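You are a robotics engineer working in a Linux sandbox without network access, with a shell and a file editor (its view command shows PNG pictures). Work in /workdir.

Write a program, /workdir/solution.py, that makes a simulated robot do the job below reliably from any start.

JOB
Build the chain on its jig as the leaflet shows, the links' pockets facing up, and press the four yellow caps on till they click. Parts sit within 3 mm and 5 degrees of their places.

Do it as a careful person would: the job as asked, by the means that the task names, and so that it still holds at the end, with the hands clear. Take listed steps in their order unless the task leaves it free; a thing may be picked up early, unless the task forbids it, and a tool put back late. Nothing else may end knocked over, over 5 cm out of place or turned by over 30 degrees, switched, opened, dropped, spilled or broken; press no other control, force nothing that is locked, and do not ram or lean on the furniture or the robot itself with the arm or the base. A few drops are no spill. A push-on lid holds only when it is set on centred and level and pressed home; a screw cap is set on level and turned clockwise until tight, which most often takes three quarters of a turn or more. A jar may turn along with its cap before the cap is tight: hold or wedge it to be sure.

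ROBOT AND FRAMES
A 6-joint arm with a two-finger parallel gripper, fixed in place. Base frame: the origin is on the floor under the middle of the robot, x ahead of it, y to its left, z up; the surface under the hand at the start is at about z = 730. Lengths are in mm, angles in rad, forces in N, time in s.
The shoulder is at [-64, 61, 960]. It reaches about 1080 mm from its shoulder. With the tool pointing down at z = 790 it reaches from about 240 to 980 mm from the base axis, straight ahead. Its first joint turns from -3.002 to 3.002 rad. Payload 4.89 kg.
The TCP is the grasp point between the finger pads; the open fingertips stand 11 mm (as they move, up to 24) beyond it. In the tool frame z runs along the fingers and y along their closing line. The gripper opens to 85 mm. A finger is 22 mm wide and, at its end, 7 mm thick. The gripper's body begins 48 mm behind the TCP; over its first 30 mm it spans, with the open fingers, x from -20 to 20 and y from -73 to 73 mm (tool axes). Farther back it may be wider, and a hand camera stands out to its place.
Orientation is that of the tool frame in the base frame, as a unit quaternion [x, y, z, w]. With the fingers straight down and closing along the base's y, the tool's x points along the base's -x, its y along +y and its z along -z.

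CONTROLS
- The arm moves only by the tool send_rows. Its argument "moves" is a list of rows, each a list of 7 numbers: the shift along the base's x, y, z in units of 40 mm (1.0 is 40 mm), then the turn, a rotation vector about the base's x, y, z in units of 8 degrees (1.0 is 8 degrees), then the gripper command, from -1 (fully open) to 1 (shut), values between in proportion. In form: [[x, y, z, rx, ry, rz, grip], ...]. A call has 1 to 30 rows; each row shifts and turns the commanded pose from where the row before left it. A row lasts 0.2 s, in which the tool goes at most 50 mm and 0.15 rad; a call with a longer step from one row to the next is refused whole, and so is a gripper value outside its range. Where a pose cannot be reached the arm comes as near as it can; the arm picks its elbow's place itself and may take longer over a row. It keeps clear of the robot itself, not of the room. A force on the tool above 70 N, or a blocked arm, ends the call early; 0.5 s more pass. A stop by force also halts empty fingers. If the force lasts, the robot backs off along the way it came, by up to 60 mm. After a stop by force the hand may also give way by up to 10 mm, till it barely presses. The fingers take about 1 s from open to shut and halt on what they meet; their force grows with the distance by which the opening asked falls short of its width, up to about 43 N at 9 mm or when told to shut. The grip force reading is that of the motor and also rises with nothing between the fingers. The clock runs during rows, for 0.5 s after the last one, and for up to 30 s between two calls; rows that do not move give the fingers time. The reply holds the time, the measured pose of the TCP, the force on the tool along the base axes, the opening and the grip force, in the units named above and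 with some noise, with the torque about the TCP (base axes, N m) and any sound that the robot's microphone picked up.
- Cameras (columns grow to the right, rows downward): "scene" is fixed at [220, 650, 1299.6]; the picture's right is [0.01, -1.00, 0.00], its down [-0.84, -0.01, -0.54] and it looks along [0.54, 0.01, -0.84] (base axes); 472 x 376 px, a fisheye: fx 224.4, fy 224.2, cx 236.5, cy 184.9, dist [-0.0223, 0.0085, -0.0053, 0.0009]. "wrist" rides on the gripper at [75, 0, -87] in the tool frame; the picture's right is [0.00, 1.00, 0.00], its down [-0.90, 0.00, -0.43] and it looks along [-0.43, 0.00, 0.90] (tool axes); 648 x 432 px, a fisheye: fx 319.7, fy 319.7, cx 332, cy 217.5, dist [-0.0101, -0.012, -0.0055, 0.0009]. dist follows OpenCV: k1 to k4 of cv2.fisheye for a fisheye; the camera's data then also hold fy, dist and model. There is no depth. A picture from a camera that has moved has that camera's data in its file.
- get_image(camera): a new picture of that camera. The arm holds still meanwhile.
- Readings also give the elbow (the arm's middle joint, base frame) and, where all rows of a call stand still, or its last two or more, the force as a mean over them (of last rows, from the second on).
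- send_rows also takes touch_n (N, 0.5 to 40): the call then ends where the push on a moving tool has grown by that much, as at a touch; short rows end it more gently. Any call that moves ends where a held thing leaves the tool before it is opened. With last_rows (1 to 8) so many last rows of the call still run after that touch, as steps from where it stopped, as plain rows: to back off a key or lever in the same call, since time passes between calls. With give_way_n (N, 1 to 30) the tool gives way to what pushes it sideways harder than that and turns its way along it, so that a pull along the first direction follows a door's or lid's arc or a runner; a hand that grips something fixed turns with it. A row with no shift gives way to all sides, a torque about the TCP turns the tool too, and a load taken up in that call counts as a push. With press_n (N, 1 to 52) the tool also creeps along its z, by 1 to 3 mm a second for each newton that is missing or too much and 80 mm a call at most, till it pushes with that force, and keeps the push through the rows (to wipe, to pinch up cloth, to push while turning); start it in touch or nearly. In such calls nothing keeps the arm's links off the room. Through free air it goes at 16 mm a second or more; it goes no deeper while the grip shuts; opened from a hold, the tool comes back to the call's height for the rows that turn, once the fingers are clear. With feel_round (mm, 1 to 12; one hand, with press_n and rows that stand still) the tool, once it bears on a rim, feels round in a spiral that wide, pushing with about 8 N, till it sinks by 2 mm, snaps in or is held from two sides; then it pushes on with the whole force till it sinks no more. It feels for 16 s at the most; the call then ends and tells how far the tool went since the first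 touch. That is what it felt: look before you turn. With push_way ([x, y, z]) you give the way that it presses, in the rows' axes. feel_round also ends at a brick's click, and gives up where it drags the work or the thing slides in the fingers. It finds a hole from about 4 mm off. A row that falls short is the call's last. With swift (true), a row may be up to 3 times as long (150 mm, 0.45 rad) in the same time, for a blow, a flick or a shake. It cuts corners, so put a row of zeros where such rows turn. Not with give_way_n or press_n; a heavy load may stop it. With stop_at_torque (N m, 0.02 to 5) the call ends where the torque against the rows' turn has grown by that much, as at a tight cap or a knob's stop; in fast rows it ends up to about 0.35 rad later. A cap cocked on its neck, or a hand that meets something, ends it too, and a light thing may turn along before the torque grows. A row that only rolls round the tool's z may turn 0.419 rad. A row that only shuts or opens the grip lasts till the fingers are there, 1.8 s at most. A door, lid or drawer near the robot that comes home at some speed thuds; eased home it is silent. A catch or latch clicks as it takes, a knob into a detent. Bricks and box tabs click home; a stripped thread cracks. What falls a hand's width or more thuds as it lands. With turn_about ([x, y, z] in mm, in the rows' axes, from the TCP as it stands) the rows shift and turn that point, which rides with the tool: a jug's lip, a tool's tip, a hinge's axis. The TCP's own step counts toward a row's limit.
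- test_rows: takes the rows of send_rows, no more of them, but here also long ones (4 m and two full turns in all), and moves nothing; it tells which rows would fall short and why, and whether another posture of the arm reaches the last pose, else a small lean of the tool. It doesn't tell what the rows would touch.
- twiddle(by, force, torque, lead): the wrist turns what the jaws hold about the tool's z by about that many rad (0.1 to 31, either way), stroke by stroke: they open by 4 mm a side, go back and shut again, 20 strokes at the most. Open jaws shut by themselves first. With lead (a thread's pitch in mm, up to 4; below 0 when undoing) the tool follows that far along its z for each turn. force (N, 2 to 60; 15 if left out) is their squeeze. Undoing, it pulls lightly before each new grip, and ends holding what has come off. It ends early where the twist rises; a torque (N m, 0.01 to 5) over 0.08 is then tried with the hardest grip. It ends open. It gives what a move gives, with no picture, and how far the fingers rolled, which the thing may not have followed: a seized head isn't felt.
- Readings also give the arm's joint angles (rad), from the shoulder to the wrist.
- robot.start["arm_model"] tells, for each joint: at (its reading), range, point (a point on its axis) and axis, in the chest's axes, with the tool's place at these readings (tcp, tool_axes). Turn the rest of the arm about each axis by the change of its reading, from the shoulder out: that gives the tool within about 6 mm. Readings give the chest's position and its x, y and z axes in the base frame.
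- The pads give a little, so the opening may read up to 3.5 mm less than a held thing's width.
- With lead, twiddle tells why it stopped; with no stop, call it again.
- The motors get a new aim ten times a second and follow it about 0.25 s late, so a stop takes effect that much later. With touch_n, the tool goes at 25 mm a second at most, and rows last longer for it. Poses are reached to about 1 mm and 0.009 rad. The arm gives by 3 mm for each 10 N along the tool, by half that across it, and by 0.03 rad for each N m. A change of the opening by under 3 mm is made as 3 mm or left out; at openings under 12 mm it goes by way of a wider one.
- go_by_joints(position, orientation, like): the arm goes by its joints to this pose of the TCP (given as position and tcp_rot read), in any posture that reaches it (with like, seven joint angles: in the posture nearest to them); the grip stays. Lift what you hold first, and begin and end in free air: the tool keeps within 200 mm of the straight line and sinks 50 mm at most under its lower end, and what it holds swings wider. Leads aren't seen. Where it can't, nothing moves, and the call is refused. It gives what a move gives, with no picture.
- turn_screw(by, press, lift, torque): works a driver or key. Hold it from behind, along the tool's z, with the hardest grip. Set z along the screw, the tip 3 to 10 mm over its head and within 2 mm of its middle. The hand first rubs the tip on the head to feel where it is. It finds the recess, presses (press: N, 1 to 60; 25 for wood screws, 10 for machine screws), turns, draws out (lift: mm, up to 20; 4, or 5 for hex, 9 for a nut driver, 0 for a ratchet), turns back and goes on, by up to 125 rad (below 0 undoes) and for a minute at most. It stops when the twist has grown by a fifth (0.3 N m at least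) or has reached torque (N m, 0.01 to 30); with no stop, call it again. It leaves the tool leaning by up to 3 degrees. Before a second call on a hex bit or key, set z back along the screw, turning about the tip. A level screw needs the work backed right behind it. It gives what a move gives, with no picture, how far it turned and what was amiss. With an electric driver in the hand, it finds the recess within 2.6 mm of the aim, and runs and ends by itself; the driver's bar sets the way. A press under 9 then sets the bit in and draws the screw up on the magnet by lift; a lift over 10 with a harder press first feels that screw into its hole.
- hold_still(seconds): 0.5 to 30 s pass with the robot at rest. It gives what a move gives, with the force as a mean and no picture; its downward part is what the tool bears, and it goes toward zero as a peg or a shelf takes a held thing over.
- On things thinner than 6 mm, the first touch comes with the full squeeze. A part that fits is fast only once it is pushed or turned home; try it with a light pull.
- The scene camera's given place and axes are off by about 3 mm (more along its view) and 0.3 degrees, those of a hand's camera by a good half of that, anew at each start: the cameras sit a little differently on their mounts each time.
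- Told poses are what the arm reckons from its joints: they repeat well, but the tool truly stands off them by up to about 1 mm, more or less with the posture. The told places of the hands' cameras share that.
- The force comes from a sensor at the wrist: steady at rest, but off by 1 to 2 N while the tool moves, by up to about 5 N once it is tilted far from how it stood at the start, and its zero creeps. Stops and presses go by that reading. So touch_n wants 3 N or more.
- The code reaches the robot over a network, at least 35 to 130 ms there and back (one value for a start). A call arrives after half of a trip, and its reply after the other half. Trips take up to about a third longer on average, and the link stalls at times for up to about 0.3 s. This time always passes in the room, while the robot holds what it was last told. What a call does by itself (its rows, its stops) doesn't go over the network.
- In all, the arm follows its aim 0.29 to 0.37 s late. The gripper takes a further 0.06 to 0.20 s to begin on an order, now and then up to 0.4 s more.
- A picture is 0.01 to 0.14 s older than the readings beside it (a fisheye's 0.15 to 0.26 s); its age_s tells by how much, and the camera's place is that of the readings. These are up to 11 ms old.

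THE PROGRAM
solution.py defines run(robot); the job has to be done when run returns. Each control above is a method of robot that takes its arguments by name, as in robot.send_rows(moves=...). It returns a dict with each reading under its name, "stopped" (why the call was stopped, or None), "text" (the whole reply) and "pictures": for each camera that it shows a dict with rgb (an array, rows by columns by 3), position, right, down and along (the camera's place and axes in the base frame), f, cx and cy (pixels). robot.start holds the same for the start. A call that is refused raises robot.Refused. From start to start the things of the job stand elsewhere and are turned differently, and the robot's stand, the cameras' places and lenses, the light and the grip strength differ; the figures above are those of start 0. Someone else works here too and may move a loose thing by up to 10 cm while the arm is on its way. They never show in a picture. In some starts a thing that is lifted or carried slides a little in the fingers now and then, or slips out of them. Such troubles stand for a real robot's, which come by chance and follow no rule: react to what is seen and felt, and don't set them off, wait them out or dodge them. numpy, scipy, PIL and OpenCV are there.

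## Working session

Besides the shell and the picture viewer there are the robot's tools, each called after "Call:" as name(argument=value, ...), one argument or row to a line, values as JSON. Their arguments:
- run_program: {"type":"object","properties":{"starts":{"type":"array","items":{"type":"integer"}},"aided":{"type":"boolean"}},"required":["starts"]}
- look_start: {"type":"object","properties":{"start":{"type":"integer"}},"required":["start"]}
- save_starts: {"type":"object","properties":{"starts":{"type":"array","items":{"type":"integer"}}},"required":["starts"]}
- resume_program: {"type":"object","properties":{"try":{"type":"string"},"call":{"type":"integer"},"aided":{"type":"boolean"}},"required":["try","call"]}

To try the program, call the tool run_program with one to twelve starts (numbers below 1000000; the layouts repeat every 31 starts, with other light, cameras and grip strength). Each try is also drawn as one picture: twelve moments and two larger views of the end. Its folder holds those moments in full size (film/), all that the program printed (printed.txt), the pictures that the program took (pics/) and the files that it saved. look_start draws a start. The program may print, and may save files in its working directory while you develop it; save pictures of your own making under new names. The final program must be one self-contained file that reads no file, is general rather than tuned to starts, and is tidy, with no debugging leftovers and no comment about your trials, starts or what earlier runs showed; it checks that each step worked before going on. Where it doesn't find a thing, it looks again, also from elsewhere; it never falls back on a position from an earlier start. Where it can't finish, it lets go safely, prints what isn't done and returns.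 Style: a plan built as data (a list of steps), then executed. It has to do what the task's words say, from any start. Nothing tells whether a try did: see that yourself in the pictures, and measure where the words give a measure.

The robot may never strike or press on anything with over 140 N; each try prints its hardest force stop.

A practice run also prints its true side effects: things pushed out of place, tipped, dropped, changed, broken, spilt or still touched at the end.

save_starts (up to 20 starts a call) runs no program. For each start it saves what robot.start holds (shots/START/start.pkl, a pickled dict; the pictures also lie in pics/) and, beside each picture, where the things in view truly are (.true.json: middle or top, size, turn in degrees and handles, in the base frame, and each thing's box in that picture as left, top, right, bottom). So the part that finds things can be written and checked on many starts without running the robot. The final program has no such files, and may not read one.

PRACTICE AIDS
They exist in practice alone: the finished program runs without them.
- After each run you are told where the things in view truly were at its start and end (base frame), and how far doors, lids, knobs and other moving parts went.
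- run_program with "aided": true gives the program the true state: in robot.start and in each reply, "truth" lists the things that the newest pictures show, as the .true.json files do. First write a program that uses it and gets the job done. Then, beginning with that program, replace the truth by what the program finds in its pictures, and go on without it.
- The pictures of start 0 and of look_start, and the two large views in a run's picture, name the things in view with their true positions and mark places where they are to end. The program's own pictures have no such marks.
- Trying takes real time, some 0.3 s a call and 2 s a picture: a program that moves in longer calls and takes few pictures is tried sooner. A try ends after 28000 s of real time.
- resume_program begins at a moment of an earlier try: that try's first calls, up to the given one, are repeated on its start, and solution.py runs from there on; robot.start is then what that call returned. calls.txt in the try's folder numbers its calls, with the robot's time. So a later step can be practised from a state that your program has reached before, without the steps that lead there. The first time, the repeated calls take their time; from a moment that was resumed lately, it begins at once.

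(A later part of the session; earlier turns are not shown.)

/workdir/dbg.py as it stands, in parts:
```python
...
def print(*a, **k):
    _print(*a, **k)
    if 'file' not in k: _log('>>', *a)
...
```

```bash
cd /workdir && sed -n 770,800p runs/014_start18/log.txt | cut -c1-250; echo; grep -n -A12 '  drag' runs/014_start16/log.txt | cut -c1-250; echo; grep -n -B6 -A3 "feel_round" runs/014_start26/log.txt | cut -c1-330 | head -60
```

```text
      c559 t1213 n8 d[ 182.8 -183.7    0.1]  -> [237.6  86.3 234.3] w85.0 F[0.7, -0.4, 0.5] 
      c560 pic v119
  = survey 5 blue link[ 71.5  68.1 -16. ]T180 cap[378.5 134.3 -17. ]T0 cap[-171.6  187.2  -17. ]T0 cap[-32.6 168.  -17. ]T0 cap[416.4  81.2 -29. ]T0
  measure blue link[ 71.5  68.1 -16. ]T180
      c561 t1224 n6 d[ -64.4   88.2 -138.3]  -> [129.  103.4  96.1] w85.0 F[0.5, -0.2, 0.4] 
      c562 pic v120
      c563 t1226 n5 d[-111.1   66.2   -0.1]  -> [ 3.9 71.6 96.3] w85.0 F[0.6, -0.2, 0.2] 
      c564 pic v121
  = measure True blue link[ 70.7  68.  -16. ]T180
  drag blue link[ 70.7  68.  -16. ]T180 tool [69.7 64.1 15.7] by [ 7.8 29.   0. ]
      c565 t1232 n5 d[ 41.2 -51.7  -8.3]  -> [69.8 64.2 87.4] w85.0 F[0.0, -0.2, 0.4] 
      c566 t1234 n2 d[0. 0. 0.]  -> [69.5 64.2 87.4] w0.0 F[0.2, -0.3, 0.3] mean force: [0.03, -0.33, 0.18]
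      c567 t1237 n2 d[  0.   -0.1 -59.7] {'touch_n': 8} -> [69.3 64.4 28.2] w0.0 F[0.3, -0.2, 1.0] 
      c568 t1239 n1 d[  0.   0. -15.] {'touch_n': 4} -> [69.1 64.2 15.8] w0.0 F[0.1, -0.7, 1.4] stopped in row 1: TOUCH
      c569 t1242 n11 d[26. 15.  0.] {'press_n': 6} -> [77.  92.3 15.8] w0.0 F[-2.1, -1.6, 4.7] 
      c570 t1243 n2 d[-0.1 -0.1 35. ]  -> [77.  92.2 48.5] w0.0 F[-0.1, -0.1, -0.1] 
      c571 t1244 n3 d[ 0.   0.  52.2]  -> [ 77.2  92.3 100.3] w0.0 F[0.2, 0.1, -0.1] 
      c572 t1246 n2 d[0. 0. 0.]  -> [ 77.2  92.3 100.2] w85.0 F[0.3, 0.1, -0.2] mean force: [0.36, 0.13, -0.16]
  work_on ===== upper blue link onto pins 3 and 4 real 1333
  measure blue link[ 76.2  88.3 -16. ]T180
      c573 t1248 n3 d[-17.8  64.4  -4.2]  -> [ 18.9 125.7  96.5] w85.0 F[0.3, -0.6, -0.1] 
      c574 pic v122
      c575 t1250 n5 d[  63.2 -114.    -0.5]  -> [144.4  89.6  96. ] w85.0 F[-0.2, -0.6, 0.1] 
      c576 pic v123
  = measure True blue link[ 78.6  95.5 -16. ]T180
  pick pitch 38 roll 55 open 46 tool [82.7 95.6  2.5] held [-8.  -0.  17.2] pitch -142.5 roll 0.0 rest (array([-276.8,   92.2,   30.1]), 52)
      c577 t1259 n19 d[-24.   33.2  -3.6]  -> [105.1  95.8  91.7] w85.0 F[0.6, -0.8, 1.7] 
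      c578 t1260 n2 d[0. 0. 0.]  -> [105.1  95.8  91.7] w45.8 F[0.7, -0.8, 1.8] mean force: [0.74, -0.84, 1.7]
      c579 t1264 n2 d[ -0.5   1.  -61.4] {'touch_n': 8} -> [104.3  95.9  31.1] w45.8 F[0.2, -0.8, 1.4] 
      c580 t1265 n2 d[ 0.  0. -1.]  -> [104.2  96.1  29.9] w45.8 F[0.1, -0.7, 2.0] 
      c581 t1267 n1 d[-15.6  14.8 -27.4] {'touch_n': 6} -> [82.3 95.6  1.9] w45.8 F[0.4, -1.4, 1.5] 

160:  drag pin[-73.1 -69.4 -23.9]T99 tool [-70.2 -65.3   2.8] by [  0.1 -30.   -0. ]
161-      c117 t255 n4 d[ 70.2 -74.   -3.5]  -> [-69.6 -65.   88.6] w84.8 F[0.0, 0.0, 0.0] 
162-      c118 t257 n2 d[0. 0. 0.]  -> [-69.7 -65.   88.6] w0.0 F[0.0, 0.1, 0.0] mean force: [0.0, 0.04, 0.04]
163-      c119 t260 n2 d[ -0.6   0.1 -73.8] {'touch_n': 8} -> [-70.1 -66.   14. ] w0.0 F[0.1, 0.1, 1.2] 
164-      c120 t262 n2 d[0. 1. 1.]  -> [-71.  -64.8  14.8] w0.0 F[0.6, -0.6, 0.3] 
165-      c121 t263 n2 d[ 0. -1.  0.]  -> [-69.7 -65.1  14.9] w0.0 F[0.0, -0.3, 0.4] 
166-      c122 t264 n1 d[  0.   0. -15.] {'touch_n': 4} -> [-70.2 -66.    0.6] w0.0 F[0.5, -0.5, -0.3] 
167-      c123 t265 n2 d[-0.1 -0.  35. ]  -> [-70.2 -65.8  35.2] w0.0 F[-0.1, 0.3, -0.1] 
168-      c124 t267 n3 d[ 0.   0.  65.5]  -> [-70.4 -66.  100.8] w0.0 F[0.2, 0.0, -0.1] 
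169-      c125 t269 n2 d[0. 0. 0.]  -> [-70.3 -66.  100.6] w84.8 F[0.3, -0.3, -0.2] mean force: [0.1, -0.18, -0.16]
170-  work_on ===== pin 4 into its socket real 364
171-  measure pin[-73.1 -69.4 -23.9]T99
172-      c126 t273 n13 d[ 51.9  37.6 -12.5]  -> [-60.4  -2.7  88.6] w84.8 F[-0.1, -0.4, -0.1] 

53-      c42 t84 n2 d[  0.3   0.3 -71.8] {'touch_n': 8} -> [-104.7   -0.8   65.2] w7.2 F[-0.2, 0.1, 0.0] 
54-      c43 t86 n2 d[0. 0. 0.]  -> [-105.1   -0.9   65.4] w7.2 F[0.0, -0.2, 0.0] 
55-      c44 t87 n2 d[0. 0. 0.]  -> [-105.1   -0.9   65.3] w7.2 F[0.1, -0.1, 0.4] 
56-      c45 t88 n2 d[0. 0. 0.]  -> [-105.1   -0.9   65.2] w7.2 F[0.1, -0.2, -0.1] 
57-      c46 t89 n2 d[0. 0. 0.]  -> [-105.3   -1.    65.1] w7.2 F[0.0, 0.0, 0.1] 
58-      c47 t90 n1 d[  0.    0.  -15.6] {'touch_n': 6} -> [-105.2   -1.    61.8] w7.2 F[0.2, 0.1, 0.8] stopped in row 1: TOUCH
59:      c48 t97 n3 d[0. 0. 0.] {'press_n': 10, 'feel_round': 3} -> [-101.6   -2.1   53.7] w7.2 F[0.4, 0.0, 0.8] mean force: [0.19, -0.51, 7.41] the tool went since the first touch: [2.0, -3.3, -7.8] stopped in row 3: it sank and bears again, or is held from two sides; the commanded pose is now the measured one
60-  let_go pin[-101.4   -1.6   25.7]T1
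61-      c49 t99 n2 d[0. 0. 0.]  -> [-101.6   -2.1   53.7] w20.8 F[0.0, -0.2, 0.3] mean force: [0.04, -0.18, 0.49]
62-      c50 t100 n2 d[-1.  0. 35.]  -> [-102.5   -2.1   89. ] w20.8 F[0.2, -0.6, -0.3] 
--
290-      c217 pic v053
291-  = inspect sup 0.83 [ 0.2 -0.1 17.2] pitch 0.3 roll 0.0 TRUE [ 0.4  1.  16.5] T1
292-      c218 t481 n3 d[-52.9 -52.5   0.7]  -> [-69.   -2.3 102.6] w31.7 F[0.1, 0.2, -0.5] 
293-      c219 t482 n1 d[ -0.1   0.2 -15.4] {'touch_n': 8} -> [-68.9  -2.1  87.4] w31.7 F[0.2, -0.1, -0.5] 
294-      c220 t483 n2 d[0. 0. 0.]  -> [-69.   -2.2  87. ] w31.7 F[0.3, 0.1, -0.7] 
295-      c221 t485 n2 d[  0.    0.  -64.8] {'touch_n': 6} -> [-68.7  -1.6  82.4] w31.7 F[0.0, 0.2, 0.6] stopped in row 1: TOUCH
296:      c222 t502 n3 d[0. 0. 0.] {'press_n': 10, 'feel_round': 3} -> [-68.9   0.3  82. ] w31.7 F[-0.4, 0.3, 7.1] mean force: [0.16, -0.11, 6.97] the tool went since the first touch: [1.7, 1.5, 0.2]
297-      c223 t504 n5 d[51.1 51.3 20.2]  -> [-69.5  72.2  98.7] w31.7 F[-0.2, -0.4, -1.1] 
298-      c224 pic v054
299-  = inspect sup 0.83 [ 0.2 -0.1 17.2] pitch 0.5 roll 0.1 TRUE [ 0.7  0.4 16.7] T1
--
301-      c226 t507 n1 d[ -0.2  -0.2 -15. ] {'touch_n': 8} -> [-69.1  -2.5  87.8] w31.7 F[0.4, 0.0, -0.3] 
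302-      c227 t508 n2 d[ 0.  0. -1.]  -> [-69.   -2.5  86.3] w31.7 F[0.4, 0.3, -0.8] 
303-      c228 t509 n2 d[0. 0. 1.]  -> [-68.9  -2.6  86.8] w31.7 F[0.3, -0.1, -0.9] 
304-      c229 t510 n2 d[0. 0. 0.]  -> [-69.   -2.5  87.2] w31.7 F[0.4, 0.3, -1.3] 
305-      c230 t511 n2 d[0. 0. 0.]  -> [-69.   -2.5  87.2] w31.7 F[0.3, 0.3, -1.4] 
306-      c231 t512 n2 d[  0.   0. -65.] {'touch_n': 6} -> [-68.6  -1.9  82.1] w31.7 F[0.1, -0.4, 0.6] stopped in row 1: TOUCH
307:      c232 t530 n3 d[0. 0. 0.] {'press_n': 10, 'feel_round': 3} -> [-69.7   0.6  82.1] w31.7 F[-0.1, 0.3, 7.7] mean force: [0.23, -0.07, 6.98] the tool went since the first touch: [1.2, 2.1, 0.1]
308->> lower blue link onto pins 1 and 2: the blue link does not go into its place
309-      c233 t532 n8 d[ 49.5 148.   20.1]  -> [-139.9  139.3   98.2] w31.7 F[0.4, 0.2, -1.0] 
310-      c234 t537 n3 d[  0.7   0.4 -97. ] {'touch_n': 4} -> [-139.2  140.2    2. ] w31.7 F[0.2, 0.0, -0.6] 
--
351-      c263 t599 n5 d[52.4 52.6 21.1]  -> [-69.5  72.3 103.4] w31.7 F[0.2, 0.1, -0.9] 
352-      c264 pic v062
353-  = inspect sup 0.84 [-0.1 -0.1 17.4] pitch 1.2 roll 0.0 TRUE [-0.   1.  17.4] T0
354-      c265 t601 n3 d[-52.6 -52.8  -1. ]  -> [-68.7  -2.2 102.4] w31.7 F[0.2, 0.4, -0.6] 
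355-      c266 t602 n1 d[ -0.4   0.3 -15.1] {'touch_n': 8} -> [-69.5  -2.1  86.8] w31.7 F[0.2, 0.3, -0.5] 
356-      c267 t603 n2 d[  0.    0.  -64.5] {'touch_n': 6} -> [-69.6  -1.9  82.5] w31.7 F[0.1, -0.1, 0.6] stopped in row 1: TOUCH
357:      c268 t621 n3 d[0. 0. 0.] {'press_n': 10, 'feel_round': 3} -> [-69.2   0.7  82.3] w31.7 F[-0.6, -0.2, 7.4] mean force: [0.2, -0.11, 6.94] the tool went since the first touch: [1.9, 1.4, 0.2]
358-      c269 t622 n5 d[51.1 50.8 20.1]  -> [-69.3  72.1  98.3] w31.7 F[0.3, -0.3, -0.9] 
359-      c270 pic v063
360-  = inspect sup 0.82 [-0.1 -0.1 17.4] pitch 1.3 roll 0.0 TRUE [ 0.   1.3 16.3] T1
361-      c271 t624 n3 d[-52.7 -52.6   4.1]  -> [-69.4  -2.  102.9] w31.7 F[0.2, 0.3, -0.9] 
362-      c272 t626 n1 d[ -0.1  -0.4 -15.5] {'touch_n': 8} -> [-69.1  -2.3  87.2] w31.7 F[0.0, 0.1, -0.2] 
363-      c273 t627 n2 d[  0.    0.  -64.8] {'touch_n': 6} -> [-69.   -1.5  82.2] w31.7 F[0.1, -0.1, 1.1] stopped in row 1: TOUCH
364:      c274 t644 n3 d[0. 0. 0.] {'press_n': 10, 'feel_round': 3} -> [-69.1   0.3  82.2] w31.7 F[-0.1, 0.3, 8.8] mean force: [0.27, 0.09, 6.96] the tool went since the first touch: [1.8, 2.1, 0.1]
365->> lower blue link onto pins 1 and 2: the blue link does not go into its place
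366-      c275 t647 n8 d[ 49.3 148.7  20.2]  -> [-138.5  139.5   98.4] w31.7 F[-0.2, 0.0, -1.0] 
367-      c276 t652 n3 d[ -0.4   1.3 -97. ] {'touch_n': 4} -> [-140.   139.8    1.6] w31.7 F[0.7, 0.0, -0.4] 
--
416-  = inspect sup 0.83 [-0.4 -0.1 17. ] pitch 0.3 roll 0.0 TRUE [ 0.3  0.5 16.9] T1
417-      c313 t722 n3 d[-52.5 -53.6   0.1]  -> [-69.1  -2.5 101.9] w31.7 F[0.2, 0.3, -1.5] 
418-      c314 t724 n1 d[ -0.3   0.6 -14.9] {'touch_n': 8} -> [-70.2  -2.   87.8] w31.7 F[0.6, 0.4, -0.9] 
419-      c315 t725 n2 d[ 0. -1. -1.]  -> [-69.1  -3.   86.4] w31.7 F[0.3, 0.3, -0.7] 
420-      c316 t726 n2 d[0. 1. 1.]  -> [-70.1  -2.   87.1] w31.7 F[0.5, 0.4, -0.9] 
421-      c317 t727 n2 d[  0.    0.  -65.1] {'touch_n': 6} -> [-69.9  -1.8  82.5] w31.7 F[0.2, 0.0, 0.0] stopped in row 1: TOUCH
422:      c318 t745 n3 d[0. 0. 0.] {'press_n': 10, 'feel_round': 3} -> [-69.5   0.8  81.8] w31.7 F[-0.6, -0.5, 6.9] mean force: [0.12, -0.17, 7.02] the tool went since the first touch: [1.7, 1.4, 0.0]
423-      c319 t746 n5 d[50.8 50.9 20.2]  -> [-70.  72.  98.] w31.7 F[0.1, 0.0, -1.0] 
424-      c320 pic v072
```

```bash
cd /workdir && n=$(grep -n "is not in its place (lower blue" runs/014_start7/log.txt | head -1 | cut -d: -f1); sed -n "$((n-34)),$((n+22))p" runs/014_start7/log.txt | cut -c1-330; echo; echo "second attempts in unaided runs:"; for d in runs/009_* runs/01[023]_*; do echo $d $(grep -c '= inspect' $d/log.txt) $(grep -c 'feel_round' $d/log.txt) $(grep -c "touch_n': 15" $d/log.txt); done
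```

```text
      c436 t1021 n3 d[-52.6 -53.   -0.2]  -> [ 64.2  -0.8 102.1] w31.7 F[0.1, 0.6, -1.6] 
      c437 t1023 n1 d[  0.8   0.  -14.8] {'touch_n': 8} -> [65.2  0.5 87.2] w31.7 F[-0.3, 0.7, -1.4] 
      c438 t1024 n2 d[-1.  0.  0.]  -> [64.8 -0.5 87.2] w31.7 F[0.3, 0.7, -1.5] 
      c439 t1025 n2 d[0. 0. 0.]  -> [65.  -0.5 86.7] w31.7 F[-0.3, 0.9, -2.2] 
      c440 t1026 n2 d[0. 0. 1.]  -> [64.8 -0.5 88.5] w31.7 F[0.0, 0.5, -1.9] 
      c441 t1027 n2 d[ 0.  0. -1.]  -> [64.8 -0.4 87.1] w31.7 F[0.1, 0.7, -2.2] 
      c442 t1028 n2 d[  0.    0.  -64.8] {'touch_n': 6} -> [65.1 -0.2 86. ] w31.7 F[-0.5, 0.3, -0.8] stopped in row 1: TOUCH
      c443 t1046 n3 d[0. 0. 0.] {'press_n': 10, 'feel_round': 3} -> [62.   1.7 85.5] w31.7 F[-0.1, 0.0, 6.0] mean force: [-0.08, 0.32, 5.95] the tool went since the first touch: [-0.8, 2.7, -0.2]
      c444 t1048 n5 d[53.7 49.6 16.8]  -> [64.4 73.7 98.5] w31.7 F[-0.1, 0.5, -1.4] 
      c445 pic v093
  = inspect sup 0.84 [-0.7  0.2 20.6] pitch 1.2 roll -0.0 TRUE [-0.1 -0.1 20.5] T1
      c446 t1050 n5 d[-51.9 -52.6   7.1]  -> [ 64.6   0.3 105.3] w31.7 F[0.5, 0.2, -1.6] 
      c447 t1051 n1 d[ -0.1  -0.6 -14.8] {'touch_n': 8} -> [65.6 -0.4 91.1] w31.7 F[-0.3, 0.5, -1.6] 
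      c448 t1052 n2 d[ 0.  1. -1.]  -> [64.6  0.9 89.3] w31.7 F[-0.4, 1.0, -1.3] 
      c449 t1054 n2 d[-1. -1.  1.]  -> [64.3 -1.3 90.9] w31.7 F[0.5, 0.7, -1.8] 
      c450 t1055 n2 d[1. 0. 0.]  -> [65.4 -0.3 90.3] w31.7 F[0.1, 0.9, -1.7] 
      c451 t1056 n2 d[  0.    0.  -64.8] {'touch_n': 6} -> [65.9 -0.1 85.6] w31.7 F[-0.1, 1.0, -0.3] stopped in row 1: TOUCH
      c452 t1074 n3 d[0. 0. 0.] {'press_n': 10, 'feel_round': 3} -> [65.5 -0.9 79.6] w31.7 F[-0.4, 1.6, 7.1] mean force: [-0.34, 0.43, 6.06] the tool went since the first touch: [-1.0, -0.7, -5.5]
      c453 t1075 n2 d[  0.    0.  -54.1] {'touch_n': 15} -> [65.1 -1.1 77.2] w31.7 F[-1.3, 1.9, -3.1] stopped in row 1: TOUCH
  let_go blue link[66.3 -0.7 56.7]T3
      c454 t1077 n2 d[0. 0. 0.]  -> [65.4 -1.9 78. ] w46.1 F[0.5, 0.3, -0.5] mean force: [-0.16, 0.99, -1.11]
      c455 t1078 n2 d[-0.8  0.5 35. ]  -> [ 64.2  -1.9 113.8] w46.1 F[-0.3, 0.5, -0.8] 
      c456 t1079 n2 d[0. 0. 0.]  -> [ 64.3  -1.9 113.5] w46.1 F[-0.2, 0.4, -0.5] mean force: [-0.2, 0.53, -0.64]
      c457 t1081 n2 d[0. 0. 0.]  -> [ 64.3  -1.9 113.6] w85.1 F[0.0, 0.2, -0.6] mean force: [-0.19, 0.54, -0.59]
      c458 t1082 n2 d[0. 0. 0.]  -> [ 64.3  -1.9 113.6] w85.1 F[-0.4, 0.6, -0.5] mean force: [-0.2, 0.49, -0.6]
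      c459 t1085 n13 d[-37.   53.9   1.4]  -> [ -0.2   9.9 114.3] w85.1 F[0.3, 0.4, -0.4] 
      c460 pic v094
  = in_place True blue link-68 n1 off [-1.2  0.5 -0.5] sup 0.76 tint 0.95
  = in_place False blue link68 n1 off [-0.1  0.5  0.1] sup 0.14 tint 0.91
      c461 t1087 n4 d[27.2 11.3  5.7]  -> [ 11.1  36.9 120.4] w85.1 F[-1.0, 0.8, -0.7] 
      c462 pic v095
      c463 t1089 n5 d[  63.  -113.5   -0.4]  -> [136.2   1.3 119.8] w85.1 F[0.1, 0.6, -0.1] 
      c464 pic v096
  = in_place False blue link68 n2 off [ 0.7  1.8 -0.1] sup 0.25 tint 0.93
>> lower blue link onto pins 3 and 4: the blue link is not in its place (lower blue link onto pins 3 and 4)
      c465 t1090 n2 d[0. 0. 0.]  -> [136.1   1.3 119.8] w85.1 F[-0.2, 0.4, -0.2] mean force: [-0.05, 0.59, -0.32]
      c466 t1092 n2 d[0. 0. 0.]  -> [136.1   1.3 119.8] w85.1 F[0.3, 0.3, 0.0] mean force: [-0.02, 0.56, -0.34]
      c467 t1093 n2 d[0. 0. 0.]  -> [136.1   1.3 119.8] w85.1 F[0.0, 0.5, 0.0] mean force: [-0.05, 0.5, -0.34]
      c468 t1094 n5 d[-89.9 102.5  -4.8]  -> [ -0.8   9.7 115. ] w85.1 F[-0.4, 0.9, -0.6] 
      c469 pic v097
  = in_place False pin34 n1 off [-0.1 -1.4 -0.1] sup 0.16 tint 0.00
      c470 t1096 n4 d[ 0.3 34.2 21.5]  -> [-24.5  34.4 136.6] w85.1 F[-0.7, 0.3, -0.6] 
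      c471 pic v098
      c472 t1098 n5 d[  68.3 -110.3   -0.1]  -> [102.3   4.1 136.5] w85.1 F[-0.5, 0.4, -1.1] 
      c473 pic v099
  = in_place False pin34 n2 off [ 0.6 -0.4 -0. ] sup 0.20 tint 0.00
>> lower blue link onto pins 3 and 4: the pin is not in its place (pin 3 into its socket)
      c474 t1100 n2 d[0. 0. 0.]  -> [102.3   4.2 136.3] w85.1 F[-0.7, 0.4, -0.6] mean force: [-0.53, 0.47, -0.7]
      c475 t1101 n2 d[0. 0. 0.]  -> [102.3   4.2 136.3] w85.1 F[-0.2, 0.6, -0.8] mean force: [-0.55, 0.5, -0.66]
      c476 t1102 n2 d[0. 0. 0.]  -> [102.3   4.2 136.3] w85.1 F[-0.4, 0.3, -0.4] mean force: [-0.51, 0.48, -0.66]
      c477 t1104 n4 d[-68.1  76.5 -21.3]  -> [ -0.4  10.3 115. ] w85.1 F[-0.1, 0.7, -0.7] 
      c478 pic v100
  = in_place False pin102 n1 off [-0.2 -0.9 -0. ] sup 0.21 tint 0.00
      c479 t1105 n4 d[ 54.6 -12.6  21.5]  -> [ 48.   40.3 137. ] w85.1 F[-0.3, 0.5, -0.1] 
      c480 pic v101
      c481 t1107 n5 d[  56.1 -116.4   -0.5]  -> [169.5  -2.7 136.7] w85.1 F[-0.5, 0.5, -0.6] 
      c482 pic v102

second attempts in unaided runs:
runs/009_start2 15 0 0
runs/010_start9 0 0 0
runs/012_start1 15 0 0
runs/012_start11 15 0 0
runs/013_start0 16 1 0
runs/013_start13 15 0 0
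runs/013_start17 15 0 0
runs/013_start24 14 1 0
runs/013_start29 16 1 0
runs/013_start30 15 0 0
```

```bash
cd /workdir && sed -n 150,200p runs/014_start16/log.txt | cut -c1-250; n=$(grep -n "DROP cap" runs/014_start21/log.txt | head -1 | cut -d: -f1); echo; sed -n "$((n-2)),$((n+60))p" runs/014_start21/log.txt | cut -c1-250
```

```text
  = in_place True pin-102 n1 off [-1.5  0.5  0.1] sup 0.81 tint 0.00
  = in_place True pin-34 n1 off [-0.5  0.4  0. ] sup 0.58 tint 0.00
  = in_place True pin34 n1 off [-0.4  0.  -0. ] sup 0.70 tint 0.00
  work_on ===== pin 4 into its socket real 332
  measure pin[-104.4  -72.3  -20.5]T105
      c113 t238 n3 d[-67.7  -5.9 -23.4]  -> [-43.3 -42.7  91.8] w84.8 F[0.3, -0.3, 0.7] 
      c114 pic v029
      c115 t240 n5 d[-105.    76.9   -0.3]  -> [-172.2  -63.    91.6] w84.8 F[-0.5, -0.4, -0.3] 
      c116 pic v030
  = measure True pin[-73.1 -69.4 -23.9]T99
  drag pin[-73.1 -69.4 -23.9]T99 tool [-70.2 -65.3   2.8] by [  0.1 -30.   -0. ]
      c117 t255 n4 d[ 70.2 -74.   -3.5]  -> [-69.6 -65.   88.6] w84.8 F[0.0, 0.0, 0.0] 
      c118 t257 n2 d[0. 0. 0.]  -> [-69.7 -65.   88.6] w0.0 F[0.0, 0.1, 0.0] mean force: [0.0, 0.04, 0.04]
      c119 t260 n2 d[ -0.6   0.1 -73.8] {'touch_n': 8} -> [-70.1 -66.   14. ] w0.0 F[0.1, 0.1, 1.2] 
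      c120 t262 n2 d[0. 1. 1.]  -> [-71.  -64.8  14.8] w0.0 F[0.6, -0.6, 0.3] 
      c121 t263 n2 d[ 0. -1.  0.]  -> [-69.7 -65.1  14.9] w0.0 F[0.0, -0.3, 0.4] 
      c122 t264 n1 d[  0.   0. -15.] {'touch_n': 4} -> [-70.2 -66.    0.6] w0.0 F[0.5, -0.5, -0.3] 
      c123 t265 n2 d[-0.1 -0.  35. ]  -> [-70.2 -65.8  35.2] w0.0 F[-0.1, 0.3, -0.1] 
      c124 t267 n3 d[ 0.   0.  65.5]  -> [-70.4 -66.  100.8] w0.0 F[0.2, 0.0, -0.1] 
      c125 t269 n2 d[0. 0. 0.]  -> [-70.3 -66.  100.6] w84.8 F[0.3, -0.3, -0.2] mean force: [0.1, -0.18, -0.16]
  work_on ===== pin 4 into its socket real 364
  measure pin[-73.1 -69.4 -23.9]T99
      c126 t273 n13 d[ 51.9  37.6 -12.5]  -> [-60.4  -2.7  88.6] w84.8 F[-0.1, -0.4, -0.1] 
      c127 pic v031
      c128 t275 n5 d[ -81.6 -101.1   -0.5]  -> [ -45.9 -132.3   88.5] w84.8 F[0.0, -0.2, 0.2] 
      c129 pic v032
  = measure True pin[-104.6  -71.3  -22.1]T88
  pick pitch 45 roll 12 open 21 tool [-105.3  -94.    -9.2] held [-6.9 -0.  25.2] pitch 43.4 roll 0.0 rest (array([ 87.7, 118.9,  31.5]), 43)
      c130 t295 n22 d[-32.7  52.3  11.1]  -> [-106.7 -118.6   99.5] w84.8 F[-0.9, 1.0, -0.1] 
      c131 t297 n2 d[0. 0. 0.]  -> [-106.7 -118.6   99.5] w21.2 F[-0.8, 1.2, -0.2] mean force: [-0.83, 0.91, -0.05]
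      c132 t301 n2 d[  0.4  -0.6 -84. ] {'touch_n': 8} -> [-105.6 -118.8   15.6] w21.2 F[-0.3, 1.1, 0.3] 
      c133 t303 n1 d[ 17.8  17.3 -24.8] {'touch_n': 6} -> [-105.5  -93.7   -9.2] w21.2 F[-1.1, 0.8, 0.1] 
      c134 t305 n2 d[0. 0. 0.]  -> [-105.6  -93.7   -9.2] w6.8 F[-1.0, 0.5, 0.2] mean force: [-1.13, 0.68, 0.22]
  = pick [-6.5 -0.  25. ] pitch 43.4 roll 0.0
      c135 t312 n30 d[277.5  12.1 142. ]  -> [ 82.4 111.9 132.3] w6.8 F[-0.6, -1.1, 0.2] 
      c136 t313 n2 d[ 9.6  0.4 -0.6]  -> [ 88.6 119.1 131.8] w6.8 F[-1.1, -0.4, 0.0] 
      c137 t318 n3 d[  -0.8    0.4 -100.3] {'touch_n': 4} -> [ 87.9 118.7  32.4] w6.8 F[-1.6, -0.9, 0.0] 
  let_go pin[100.3 119.8   9.8]T0
      c138 t320 n2 d[0. 0. 0.]  -> [ 87.9 118.7  32.3] w20.8 F[-1.6, -1.1, 0.3] mean force: [-1.7, -1.05, 0.26]
      c139 t321 n2 d[-18.4  15.5  25.4]  -> [ 63.8 116.4  57.2] w20.8 F[-1.5, -0.9, 0.2] 
      c140 t322 n2 d[ 0.   0.  44.7]  -> [ 63.3 116.8 101.8] w20.8 F[-0.7, -1.1, 0.0] 
      c141 t324 n2 d[0. 0. 0.]  -> [ 63.3 116.8 101.6] w84.8 F[-1.0, -1.1, 0.3] mean force: [-0.82, -1.15, 0.16]
  work_on ===== pin 4 into its socket real 426
  measure pin[100.3 119.8   9.8]T0
      c142 t327 n8 d[-35.9 -46.7  20.2]  -> [ 70.9  57.9 122.4] w84.8 F[0.0, 0.5, 0.4] 
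      c143 pic v033
      c144 t328 n5 d[105.   77.5  -0.6]  -> [ 91.  187.  121.3] w84.8 F[0.0, 0.0, 0.5] 
      c145 pic v034
  = measure True pin[ 93.4 119.5   8.5]T0
  pick pitch 0 roll 7 open 21 tool [ 93.4 119.5  36.4] held [ 0.   0.  27.9] pitch -0.0 roll 0.0 rest None
      c146 t337 n15 d[-46.2 -49.3 -33.2]  -> [ 92.8 120.2  88.2] w84.8 F[0.4, 0.6, 0.0] 

  = inspect sup 0.83 [-0.7  0.1 20.9] pitch 0.2 roll -0.0 TRUE [ 0.2  0.8 18.8] T1
      c429 t820 n3 d[-51.8 -51.8   2.1]  -> [-102.4    0.9  105. ] w17.2 F[0.9, 0.7, 0.8] 
  DROP cap[-101.9    1.    84.1]T0
      c430 t821 n2 d[0. 0. 0.]  -> [-102.4    1.   105. ] w37.7 F[0.5, 0.9, 0.8] mean force: [0.52, 0.84, 0.81]
      c431 t823 n2 d[0. 0. 0.]  -> [-102.4    1.   105. ] w0.0 F[0.7, 0.8, 1.1] mean force: [0.48, 0.82, 0.8]
>> cap onto pin 1: injected drop
      c432 t824 n2 d[0. 0. 0.]  -> [-102.4    1.   105. ] w0.0 F[0.6, 0.9, 0.5] mean force: [0.48, 0.77, 0.82]
      c433 t826 n2 d[0. 0. 0.]  -> [-102.5    1.   105. ] w84.8 F[0.3, 0.9, 0.8] mean force: [0.4, 0.73, 0.8]
      c434 t827 n2 d[0. 0. 0.]  -> [-102.4    1.   105. ] w84.8 F[0.4, 1.0, 1.0] mean force: [0.44, 0.71, 0.8]
      c435 t831 n16 d[ 78.7 -66.2  10. ]  -> [ -0.3  10.1 115.1] w84.8 F[0.2, 0.3, 1.8] 
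      c436 pic v086
  = in_place True blue link-68 n1 off [-0.4 -0.4 -0.7] sup 0.66 tint 0.88
  = in_place True blue link68 n1 off [ 0.1 -0.3 -0.7] sup 0.71 tint 0.95
  work_on ===== cap onto pin 1 real 919
      c437 t834 n9 d[-133.   205.3  119.2]  -> [-239.9   60.5  234.3] w84.8 F[0.9, 0.1, 1.3] 
      c438 pic v087
      c439 t836 n8 d[ 184.2 -184.    -0. ]  -> [ 20.6  61.5 234.7] w84.8 F[0.6, -0.2, 1.8] 
      c440 pic v088
      c441 t838 n8 d[ 183.1 -184.3   -0.4]  -> [280.5  61.  233.7] w84.8 F[0.6, 0.2, 1.3] 
      c442 pic v089
  = survey 3 cap[ 55.2 204.8 -17. ]T0 cap[316.4  52.7 -17. ]T0 cap[346.6 158.  -17. ]T0
  measure cap[ 55.2 204.8 -17. ]T0
      c443 t845 n9 d[   9.6  249.3 -138.7]  -> [110.  244.5  95.6] w84.8 F[0.4, 0.8, 1.5] 
      c444 pic v090
      c445 t847 n5 d[-115.6   58.1   -0.6]  -> [-12.7 203.4  94.4] w84.8 F[0.4, 0.3, 1.4] 
      c446 pic v091
  = measure True cap[ 54.7 203.9 -17. ]T0
  pick pitch 0 roll 3 open 32 tool [ 54.7 203.9   1.9] held [ 0.   0.  18.9] pitch 0.0 roll -0.0 rest None
      c447 t850 n6 d[ 48.  -47.3  -6.3]  -> [ 55.6 203.5  88.2] w84.8 F[0.5, 0.9, 1.7] 
      c448 t852 n2 d[0. 0. 0.]  -> [ 55.4 203.5  88.2] w32.3 F[0.9, 0.8, 2.0] mean force: [0.55, 0.83, 1.82]
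      c449 t854 n2 d[ -0.2   0.8 -51.3] {'touch_n': 8} -> [ 54.2 204.   36.4] w32.3 F[0.2, 0.8, 2.0] 
      c450 t855 n2 d[0. 0. 0.]  -> [ 54.2 204.   36.5] w32.3 F[0.3, 0.5, 1.5] 
      c451 t857 n1 d[  0.3  -0.4 -34.6] {'touch_n': 6} -> [ 55.3 204.1   1.8] w32.3 F[0.5, 0.6, 0.9] 
      c452 t859 n2 d[0. 0. 0.]  -> [ 55.3 204.1   1.9] w17.2 F[0.7, 0.7, 1.2] mean force: [0.59, 0.54, 1.07]
  = pick [ 0.3  0.  18.8] pitch 0.0 roll -0.0
      c453 t863 n18 d[-202.2   19.9  100.9]  -> [-101.8   74.6  103.4] w17.2 F[0.4, 0.7, 1.3] 
      c454 pic v092
  = inspect sup 0.76 [ 0.   0.1 19.5] pitch 0.3 roll -0.0 TRUE [ 0.5 -0.1 19.4] T0
      c455 t865 n3 d[-52.9 -52.7   0.1]  -> [-102.1   -0.4  103. ] w17.2 F[0.9, 0.3, 1.7] 
      c456 t866 n1 d[  0.4   0.  -14.5] {'touch_n': 8} -> [-102.1   -0.2   89.6] w17.2 F[0.3, 0.8, 3.4] 
      c457 t867 n2 d[ 0.  0. -1.]  -> [-102.1   -0.2   89.5] w17.2 F[0.2, 0.6, 4.6] 
      c458 t868 n2 d[ 0.  0. -1.]  -> [-102.1   -0.1   89.4] w17.2 F[0.4, 1.0, 6.9] 
      c459 t869 n2 d[ 0.  0. -1.]  -> [-102.1    0.1   89.4] w17.2 F[0.1, 0.5, 9.0] 
      c460 t870 n2 d[ 0.  0. -1.]  -> [-102.1    0.5   89.2] w17.2 F[-0.4, 0.4, 11.2] 
      c461 t871 n1 d[  0.    0.  -17.7] {'touch_n': 6} -> [-102.1    0.1   88.1] w17.2 F[-0.1, 0.6, 1.7] heard: snap stopped in row 1: TOUCH
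      c462 t873 n5 d[53.1 52.7 15.4]  -> [-101.4   74.4  104. ] w17.2 F[0.2, -0.2, 1.0] 
      c463 pic v093
  = inspect sup 0.79 [-0.2  0.1 18.8] pitch 0.7 roll -0.0 TRUE [ 0.7  0.2 18. ] T1
      c464 t875 n3 d[-53.1 -52.3  -1.2]  -> [-102.1    0.1  102.7] w17.2 F[0.7, 0.7, 1.4] 
      c465 t876 n1 d[ -0.1  -0.3 -14.9] {'touch_n': 8} -> [-102.1    0.5   88.5] w17.2 F[0.3, 0.5, 1.7] 
      c466 t877 n2 d[ 0.  0. -1.]  -> [-102.1    0.3   87.2] w17.2 F[0.2, 1.1, 1.8] 
      c467 t878 n2 d[0. 0. 1.]  -> [-102.1    0.3   87.2] w17.2 F[0.4, 1.0, 1.5] 
      c468 t879 n2 d[0. 0. 1.]  -> [-102.2    0.5   88.3] w17.2 F[0.1, 0.7, 1.5] 
      c469 t880 n2 d[ 0. -1.  0.]  -> [-101.7   -0.5   89.3] w17.2 F[0.4, 0.5, 1.1] 
      c470 t881 n1 d[  0.    0.  -18.5] {'touch_n': 6} -> [-101.7   -0.4   87.2] w17.2 F[0.4, 0.9, 2.3] stopped in row 1: TOUCH
      c471 t898 n3 d[0. 0. 0.] {'press_n': 10, 'feel_round': 3} -> [-104.     1.7   87. ] w17.6 F[-0.3, -1.4, 9.2] mean force: [0.8, 0.7, 9.29] the tool went since the first touch: [-0.6, 2.8, -0.1]
      c472 t900 n5 d[53.3 50.2 15.8]  -> [-102.3   74.3   99. ] w17.6 F[0.2, 1.3, 1.0] 
      c473 pic v094
  = inspect sup 0.84 [-0.4 -0.  18.8] pitch 0.8 roll -0.0 TRUE [ 0.5 -0.5 18. ] T0
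      c474 t902 n3 d[-52.4 -52.6   3.8]  -> [-101.9    0.5  103.4] w17.6 F[0.1, 0.8, 1.3] 
      c475 t903 n1 d[ -0.5  -0.2 -15.6] {'touch_n': 8} -> [-102.5   -0.5   87.9] w17.6 F[0.2, 0.7, 1.0] 
      c476 t904 n2 d[1. 0. 0.]  -> [-101.7    0.1   88.2] w17.6 F[-0.1, 0.9, 1.3] 
      c477 t905 n1 d[  0.    0.  -17.4] {'touch_n': 6} -> [-101.8    1.    87. ] w17.6 F[0.0, 0.5, 1.0] stopped in row 1: TOUCH
```

```bash
cd /workdir && for s in 0 24 29; do echo "== $s"; grep -n -B22 -A3 "feel_round" runs/013_start$s/log.txt | grep -v 'pic v' | cut -c1-300; done
```

```text
== 0
286-  pick pitch 10 roll 9 open 46 tool [-381.4  168.     3.8] held [-4.  -0.  20.2] pitch 0.0 roll 0.0 rest None
287-      c206 t369 n4 d[ 59.8 -38.3  -2.7]  -> [-372.9  163.2   96.4] w84.8 F[-0.3, -0.2, 0.6] 
288-      c207 t370 n2 d[0. 0. 0.]  -> [-372.9  163.2   96.7] w45.9 F[-0.4, -0.2, 0.8] mean force: [-0.52, -0.21, 0.81]
289-      c208 t374 n2 d[  2.4   5.9 -58.4] {'touch_n': 8} -> [-375.1  169.    37.6] w45.9 F[0.3, -0.3, 1.1] 
290-      c209 t375 n2 d[0. 0. 1.]  -> [-375.   168.8   38.6] w45.9 F[0.3, -0.5, 1.4] 
291-      c210 t377 n1 d[ -5.1   4.  -34.8] {'touch_n': 6} -> [-381.9  168.     4.5] w45.9 F[-0.3, -0.2, 1.2] 
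292-      c211 t379 n2 d[0. 0. 0.]  -> [-381.9  168.     4.6] w33.3 F[0.3, 0.2, 1.3] mean force: [-0.1, -0.12, 1.43]
293-  = pick [-3.8 -0.  20.7] pitch 0.0 roll 0.0
294-      c212 t385 n27 d[ 200.7 -333.6  101.1]  -> [ -3.7  73.6 105.3] w33.3 F[-0.2, 0.9, -0.3] 
296-  = inspect sup 0.64 [-4.5  0.5 22.7] pitch 1.2 roll 0.1
297-      c214 t387 n3 d[-52.8 -52.1   2.5]  -> [ -4.6  -0.7 107.7] w33.3 F[-0.2, -0.2, -0.4] 
298-      c215 t388 n1 d[  0.5  -0.3 -14.9] {'touch_n': 8} -> [-3.4  0.2 93.2] w33.3 F[-0.2, -0.3, 0.2] 
299-      c216 t390 n2 d[-1.  0.  0.]  -> [-4.2 -0.6 92.8] w33.3 F[0.2, -0.6, -0.1] 
300-      c217 t391 n2 d[  0.   0. -49.] {'touch_n': 6} -> [-4.  -0.1 86.6] w33.3 F[-0.9, 0.8, 2.3] stopped in row 1: TOUCH
301-      c218 t393 n5 d[52.9 52.6 21.2]  -> [ -4.6  74.  107.7] w33.3 F[-0.7, -0.4, 0.4] 
303-  = inspect sup 0.65 [-4.3  0.4 22.4] pitch 1.5 roll 0.1
304-      c220 t395 n3 d[-52.2 -53.2  -0.1]  -> [ -3.5  -1.  107.2] w33.3 F[-0.4, -0.2, -0.4] 
305-      c221 t396 n1 d[  0.2   0.5 -14.7] {'touch_n': 8} -> [-4.2  0.2 92.7] w32.8 F[-0.9, -0.4, -0.4] 
306-      c222 t397 n2 d[ 0. -1.  0.]  -> [-3.2 -0.6 93. ] w32.8 F[-0.7, 0.1, -0.8] 
307-      c223 t399 n2 d[  0.    0.  -49.4] {'touch_n': 6} -> [-2.9 -0.4 86.6] w32.8 F[-0.4, 0.0, 1.9] stopped in row 1: TOUCH
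308:      c224 t407 n3 d[0. 0. 0.] {'press_n': 10, 'feel_round': 3} -> [-3.   0.8 45.1] w31.9 F[-0.1, -1.2, 2.3] mean force: [-0.06, -0.75, 4.59] the tool went since the first touch: [0.6, 0.6, -41.4] stopped in row 3: it sank and bears again, or is held from two sides; the commanded pose is now the
309-  let_go red link[-0.6  1.9 22.4]T4
310-      c225 t408 n2 d[0. 0. 0.]  -> [-3.   0.8 45.1] w45.9 F[0.0, 0.1, 1.7] mean force: [-0.04, -0.19, 1.6]
311-      c226 t409 n2 d[ 1.3 -2.8 34.9]  -> [ 0.  -0.8 79.9] w45.9 F[-0.4, -0.7, 0.9] 
== 24
106-  = measure True pin[-161.   120.1    8.5]T0
107-  pick pitch 0 roll -4 open 21 tool [-161.   120.1   36.4] held [-0.  -0.  27.9] pitch -0.0 roll -0.0 rest None
108-      c84 t180 n7 d[ 63.1 -24.  -33. ]  -> [-161.1  120.    88.1] w84.8 F[-0.3, 0.2, 0.5] 
109-      c85 t182 n2 d[0. 0. 0.]  -> [-161.1  120.    88. ] w21.1 F[-0.6, 0.4, 0.1] mean force: [-0.46, 0.29, 0.29]
110-      c86 t183 n1 d[  0.1   0.  -16.5] {'touch_n': 8} -> [-161.   119.9   71.2] w21.1 F[0.3, 0.2, 1.1] 
111-      c87 t185 n1 d[  0.1   0.1 -34.7] {'touch_n': 6} -> [-161.2  120.2   36.7] w21.1 F[-0.1, -0.6, 1.1] 
112-      c88 t187 n2 d[0. 0. 0.]  -> [-161.2  120.2   36.6] w7.2 F[-0.3, -0.5, 1.1] mean force: [-0.26, -0.65, 0.95]
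113-  = pick [ 0.2 -0.  28.2] pitch -0.0 roll -0.0
114-      c89 t191 n19 d[  58.  -122.   101.1]  -> [-34.1  75.1 137.7] w7.2 F[-0.3, 0.4, 0.0] 
116-  = inspect sup 0.66 [-0.7  0.1 28. ] pitch -0.0 roll 0.0
117-      c91 t193 n3 d[-53.7 -52.7  -0.2]  -> [-34.6  -0.  137.4] w7.2 F[0.3, 0.3, -0.6] 
118-      c92 t196 n2 d[ -0.2   0.  -71.9] {'touch_n': 8} -> [-35.2  -0.1  66. ] w7.2 F[0.4, 0.2, -0.6] 
119-      c93 t198 n1 d[  0.    0.  -16.5] {'touch_n': 6} -> [-35.3   0.1  60.2] w7.2 F[0.0, -0.4, 1.2] stopped in row 1: TOUCH
120-      c94 t200 n6 d[53.3 52.4 77.3]  -> [-34.7  74.3 137.4] w7.2 F[-0.5, 0.0, -1.0] 
122-  = inspect sup 0.68 [-0.7  0.1 27.9] pitch -0.0 roll 0.1
123-      c96 t201 n3 d[-52.7 -52.6   0. ]  -> [-34.7  -0.9 137.8] w7.2 F[-0.2, -0.2, 0.1] 
124-      c97 t205 n2 d[  0.5   0.5 -72.3] {'touch_n': 8} -> [-34.4   0.7  64.9] w7.2 F[0.8, -0.1, 0.0] 
125-      c98 t206 n2 d[-1.  0.  1.]  -> [-35.2  -0.4  65.9] w7.2 F[1.0, -0.1, -0.1] 
126-      c99 t207 n1 d[  0.    0.  -16.4] {'touch_n': 6} -> [-35.2  -0.2  60.3] w7.2 F[0.2, 0.2, 1.4] stopped in row 1: TOUCH
127:      c100 t217 n3 d[0. 0. 0.] {'press_n': 10, 'feel_round': 3} -> [-31.7  -0.9  52.1] w6.8 F[0.0, 0.5, 0.9] mean force: [-0.11, -0.81, 7.45] the tool went since the first touch: [1.7, -3.0, -7.9] stopped in row 3: it sank and bears again, or is held from two sides; the commanded pose is now the
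128-  let_go pin[-30.8  -0.4  24.1]T1
129-      c101 t218 n2 d[0. 0. 0.]  -> [-31.7  -0.9  52.1] w20.8 F[0.3, 0.3, -0.1] mean force: [0.07, 0.49, 0.07]
130-      c102 t220 n2 d[-0.5 -0.2 35. ]  -> [-31.7  -1.5  87.6] w20.8 F[0.4, 0.0, -0.2] 
== 29
130-      c96 t171 n3 d[ 54.3 -40.8 -32.7]  -> [-255.1  -24.1   87.8] w84.8 F[-0.5, 0.5, -0.2] 
131-      c97 t173 n2 d[0. 0. 0.]  -> [-255.2  -24.3   87.8] w20.8 F[-0.6, 0.7, -0.2] mean force: [-0.52, 0.57, -0.28]
132-      c98 t175 n1 d[ -0.5  -0.4 -16.3] {'touch_n': 8} -> [-255.3  -25.1   72.1] w20.8 F[-0.1, 0.1, 0.0] 
133-      c99 t176 n2 d[ 0.  0. -1.]  -> [-255.1  -25.2   71. ] w20.8 F[-0.2, 0.0, 0.0] 
134-      c100 t178 n1 d[  0.1   0.3 -34.5] {'touch_n': 6} -> [-255.1  -25.2   35.8] w20.8 F[0.0, 0.3, 0.1] 
135-      c101 t180 n2 d[0. 0. 0.]  -> [-255.1  -25.2   35.8] w7.2 F[-0.1, 0.3, 0.0] mean force: [-0.09, 0.29, 0.09]
136-  = pick [-0.4  0.  27.3] pitch -0.0 roll 0.0
137-      c102 t184 n18 d[ 323.7 -182.   101. ]  -> [102.4  74.9 137.2] w7.2 F[-0.6, 0.5, -0.6] 
139-  = inspect sup 0.69 [-1.1  0.1 27.2] pitch 0.1 roll -0.1
140-      c104 t186 n3 d[-52.5 -53.4  -0.5]  -> [102.3   0.  136.9] w7.2 F[0.2, 0.4, -0.7] 
141-      c105 t190 n2 d[  0.5  -0.5 -72.2] {'touch_n': 8} -> [103.2   0.5  64.4] w7.2 F[-0.3, -0.1, 0.2] 
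142-      c106 t191 n2 d[0. 0. 0.]  -> [103.2   0.3  64.3] w7.2 F[-0.2, 0.3, 0.2] 
143-      c107 t192 n2 d[0. 0. 0.]  -> [103.1   0.4  64.2] w7.2 F[-0.3, 0.0, -0.3] 
144-      c108 t193 n2 d[0. 0. 0.]  -> [103.2   0.3  64.2] w7.2 F[-0.4, 0.2, -0.3] 
145-      c109 t195 n1 d[  0.    0.  -15.5] {'touch_n': 6} -> [103.3   0.2  58.4] w7.2 F[-1.3, -0.1, -1.3] stopped in row 1: TOUCH
146-      c110 t197 n6 d[52.8 53.1 78.3]  -> [103.3  74.7 137.7] w7.2 F[-0.6, -0.3, -0.5] 
148-  = inspect sup 0.57 [-1.1  0.1 27.2] pitch 0.2 roll -0.1
149-      c112 t198 n3 d[-53.  -52.6  -1. ]  -> [103.    0.6 136.3] w7.2 F[-0.3, 0.5, -0.4] 
150-      c113 t202 n2 d[ -0.4  -0.4 -71.6] {'touch_n': 8} -> [102.9   0.3  64.4] w7.2 F[-0.2, 0.1, -0.3] 
151-      c114 t203 n1 d[  0.    0.  -15.7] {'touch_n': 6} -> [102.4   0.4  58.7] w7.2 F[-1.1, 0.5, -1.2] stopped in row 1: TOUCH
152:      c115 t221 n3 d[0. 0. 0.] {'press_n': 10, 'feel_round': 3} -> [101.4  -2.6  50.9] w7.2 F[5.4, 6.4, 5.8] mean force: [0.29, 0.71, 6.9] the tool went since the first touch: [-2.7, -1.4, -0.8]
153-  let_go pin[100.3  -1.9  23.7]T2
154-      c116 t223 n2 d[0. 0. 0.]  -> [101.5  -2.4  51. ] w20.8 F[-0.1, 0.6, -0.6] mean force: [0.02, 0.67, -0.39]
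155-      c117 t224 n2 d[-0.8 -0.7 35. ]  -> [101.   -7.9  81.2] w20.8 F[-0.3, 0.4, -0.5] 
```

```bash
cd /workdir && cat > t_w.py <<'E'
import glob,re,sys
for d in sorted(glob.glob('runs/01[2-9]_*')+glob.glob('runs/009*')+glob.glob('runs/02*')):
    L=open(d+'/log.txt').read().split('\n'); out=[]; title=''; pk=''
    for i,l in enumerate(L):
        if 'work_on' in l: title=l.split('=====')[1].split(' real')[0]
        if l.startswith('  = measure'): me=l.split('T')[-1]
        if l.startswith('  pick'): pk=l.split()[2]
        if l.startswith('  = inspect') and 'link' in title:
            w=[re.search(r' w([\d.]+)',x).group(1) for x in L[max(0,i-4):i] if re.search(r' w([\d.]+)',x)][-1]
            out.append(f"{w}(T{me},p{pk})")
    print(d[5:],' '.join(out[:14]))
E
python3 t_w.py
```

```text
009_start2 
012_start1 31.5(T0,p0) 31.5(T5,p5) 31.5(T0,p0) 31.5(T0,p0) 31.5(T0,p0)
012_start11 31.6(T0,p0) 32.4(T0,p5) 31.6(T0,p0) 31.6(T0,p0) 31.6(T12,p12)
013_start0 31.6(T0,p0) 31.6(T0,p0) 33.3(T0,p10) 33.3(T0,p10) 31.6(T0,p0) 31.6(T0,p0)
013_start13 31.5(T0,p0) 31.5(T0,p0) 31.5(T0,p0) 31.5(T0,p0) 31.5(T0,p0)
013_start17 31.6(T0,p0) 31.6(T0,p0) 31.9(T0,p5) 31.6(T0,p0) 31.6(T0,p0)
013_start24 31.6(T0,p0) 31.6(T0,p0) 31.6(T0,p0) 31.6(T0,p0) 31.6(T0,p0)
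013_start29 31.6(T0,p0) 31.6(T0,p0) 31.6(T0,p5) 31.6(T0,p0) 31.6(T0,p0)
013_start30 31.6(T0,p0) 31.6(T0,p0) 31.6(T0,p0) 31.6(T0,p0) 31.6(T0,p0)
014_start16 31.6(T0,p0) 31.6(T0,p0)
014_start18 31.5(T0,p0) 31.5(T0,p0) 31.5(T0,p0) 31.5(T0,p0) 31.5(T0,p0) 31.5(T0,p0) 31.5(T0,p0)
014_start21 31.6(T0,p0) 31.6(T0,p0) 31.6(T0,p0) 31.6(T0,p0) 31.6(T0,p0) 31.6(T0,p0) 31.6(T0,p0) 31.6(T0,p0) 31.6(T0,p0) 31.6(T0,p0) 31.6(T14,p14) 31.6(T0,p0)
014_start26 31.7(T0,p0) 31.7(T0,p0) 31.7(T0,p0) 31.7(T0,p0) 31.7(T0,p0) 31.7(T0,p0) 31.7(T0,p0) 31.7(T0,p0) 31.7(T0,p0) 31.7(T0,p0) 31.7(T0,p0) 31.7(T0,p0) 31.7(T0,p0) 31.7(T0,p0)
014_start4 31.6(T0,p0) 31.6(T0,p0) 31.6(T0,p0) 31.6(T0,p0) 32.5(T0,p10) 31.6(T0,p0) 31.6(T0,p0) 31.6(T0,p0)
014_start7 31.7(T0,p0) 31.7(T0,p0) 31.7(T0,p0) 31.7(T0,p0) 31.7(T0,p0) 31.7(T0,p0) 31.7(T0,p0) 31.7(T0,p0) 31.7(T0,p0) 31.7(T0,p0) 31.7(T0,p0) 31.7(T0,p0) 31.7(T0,p0)
```

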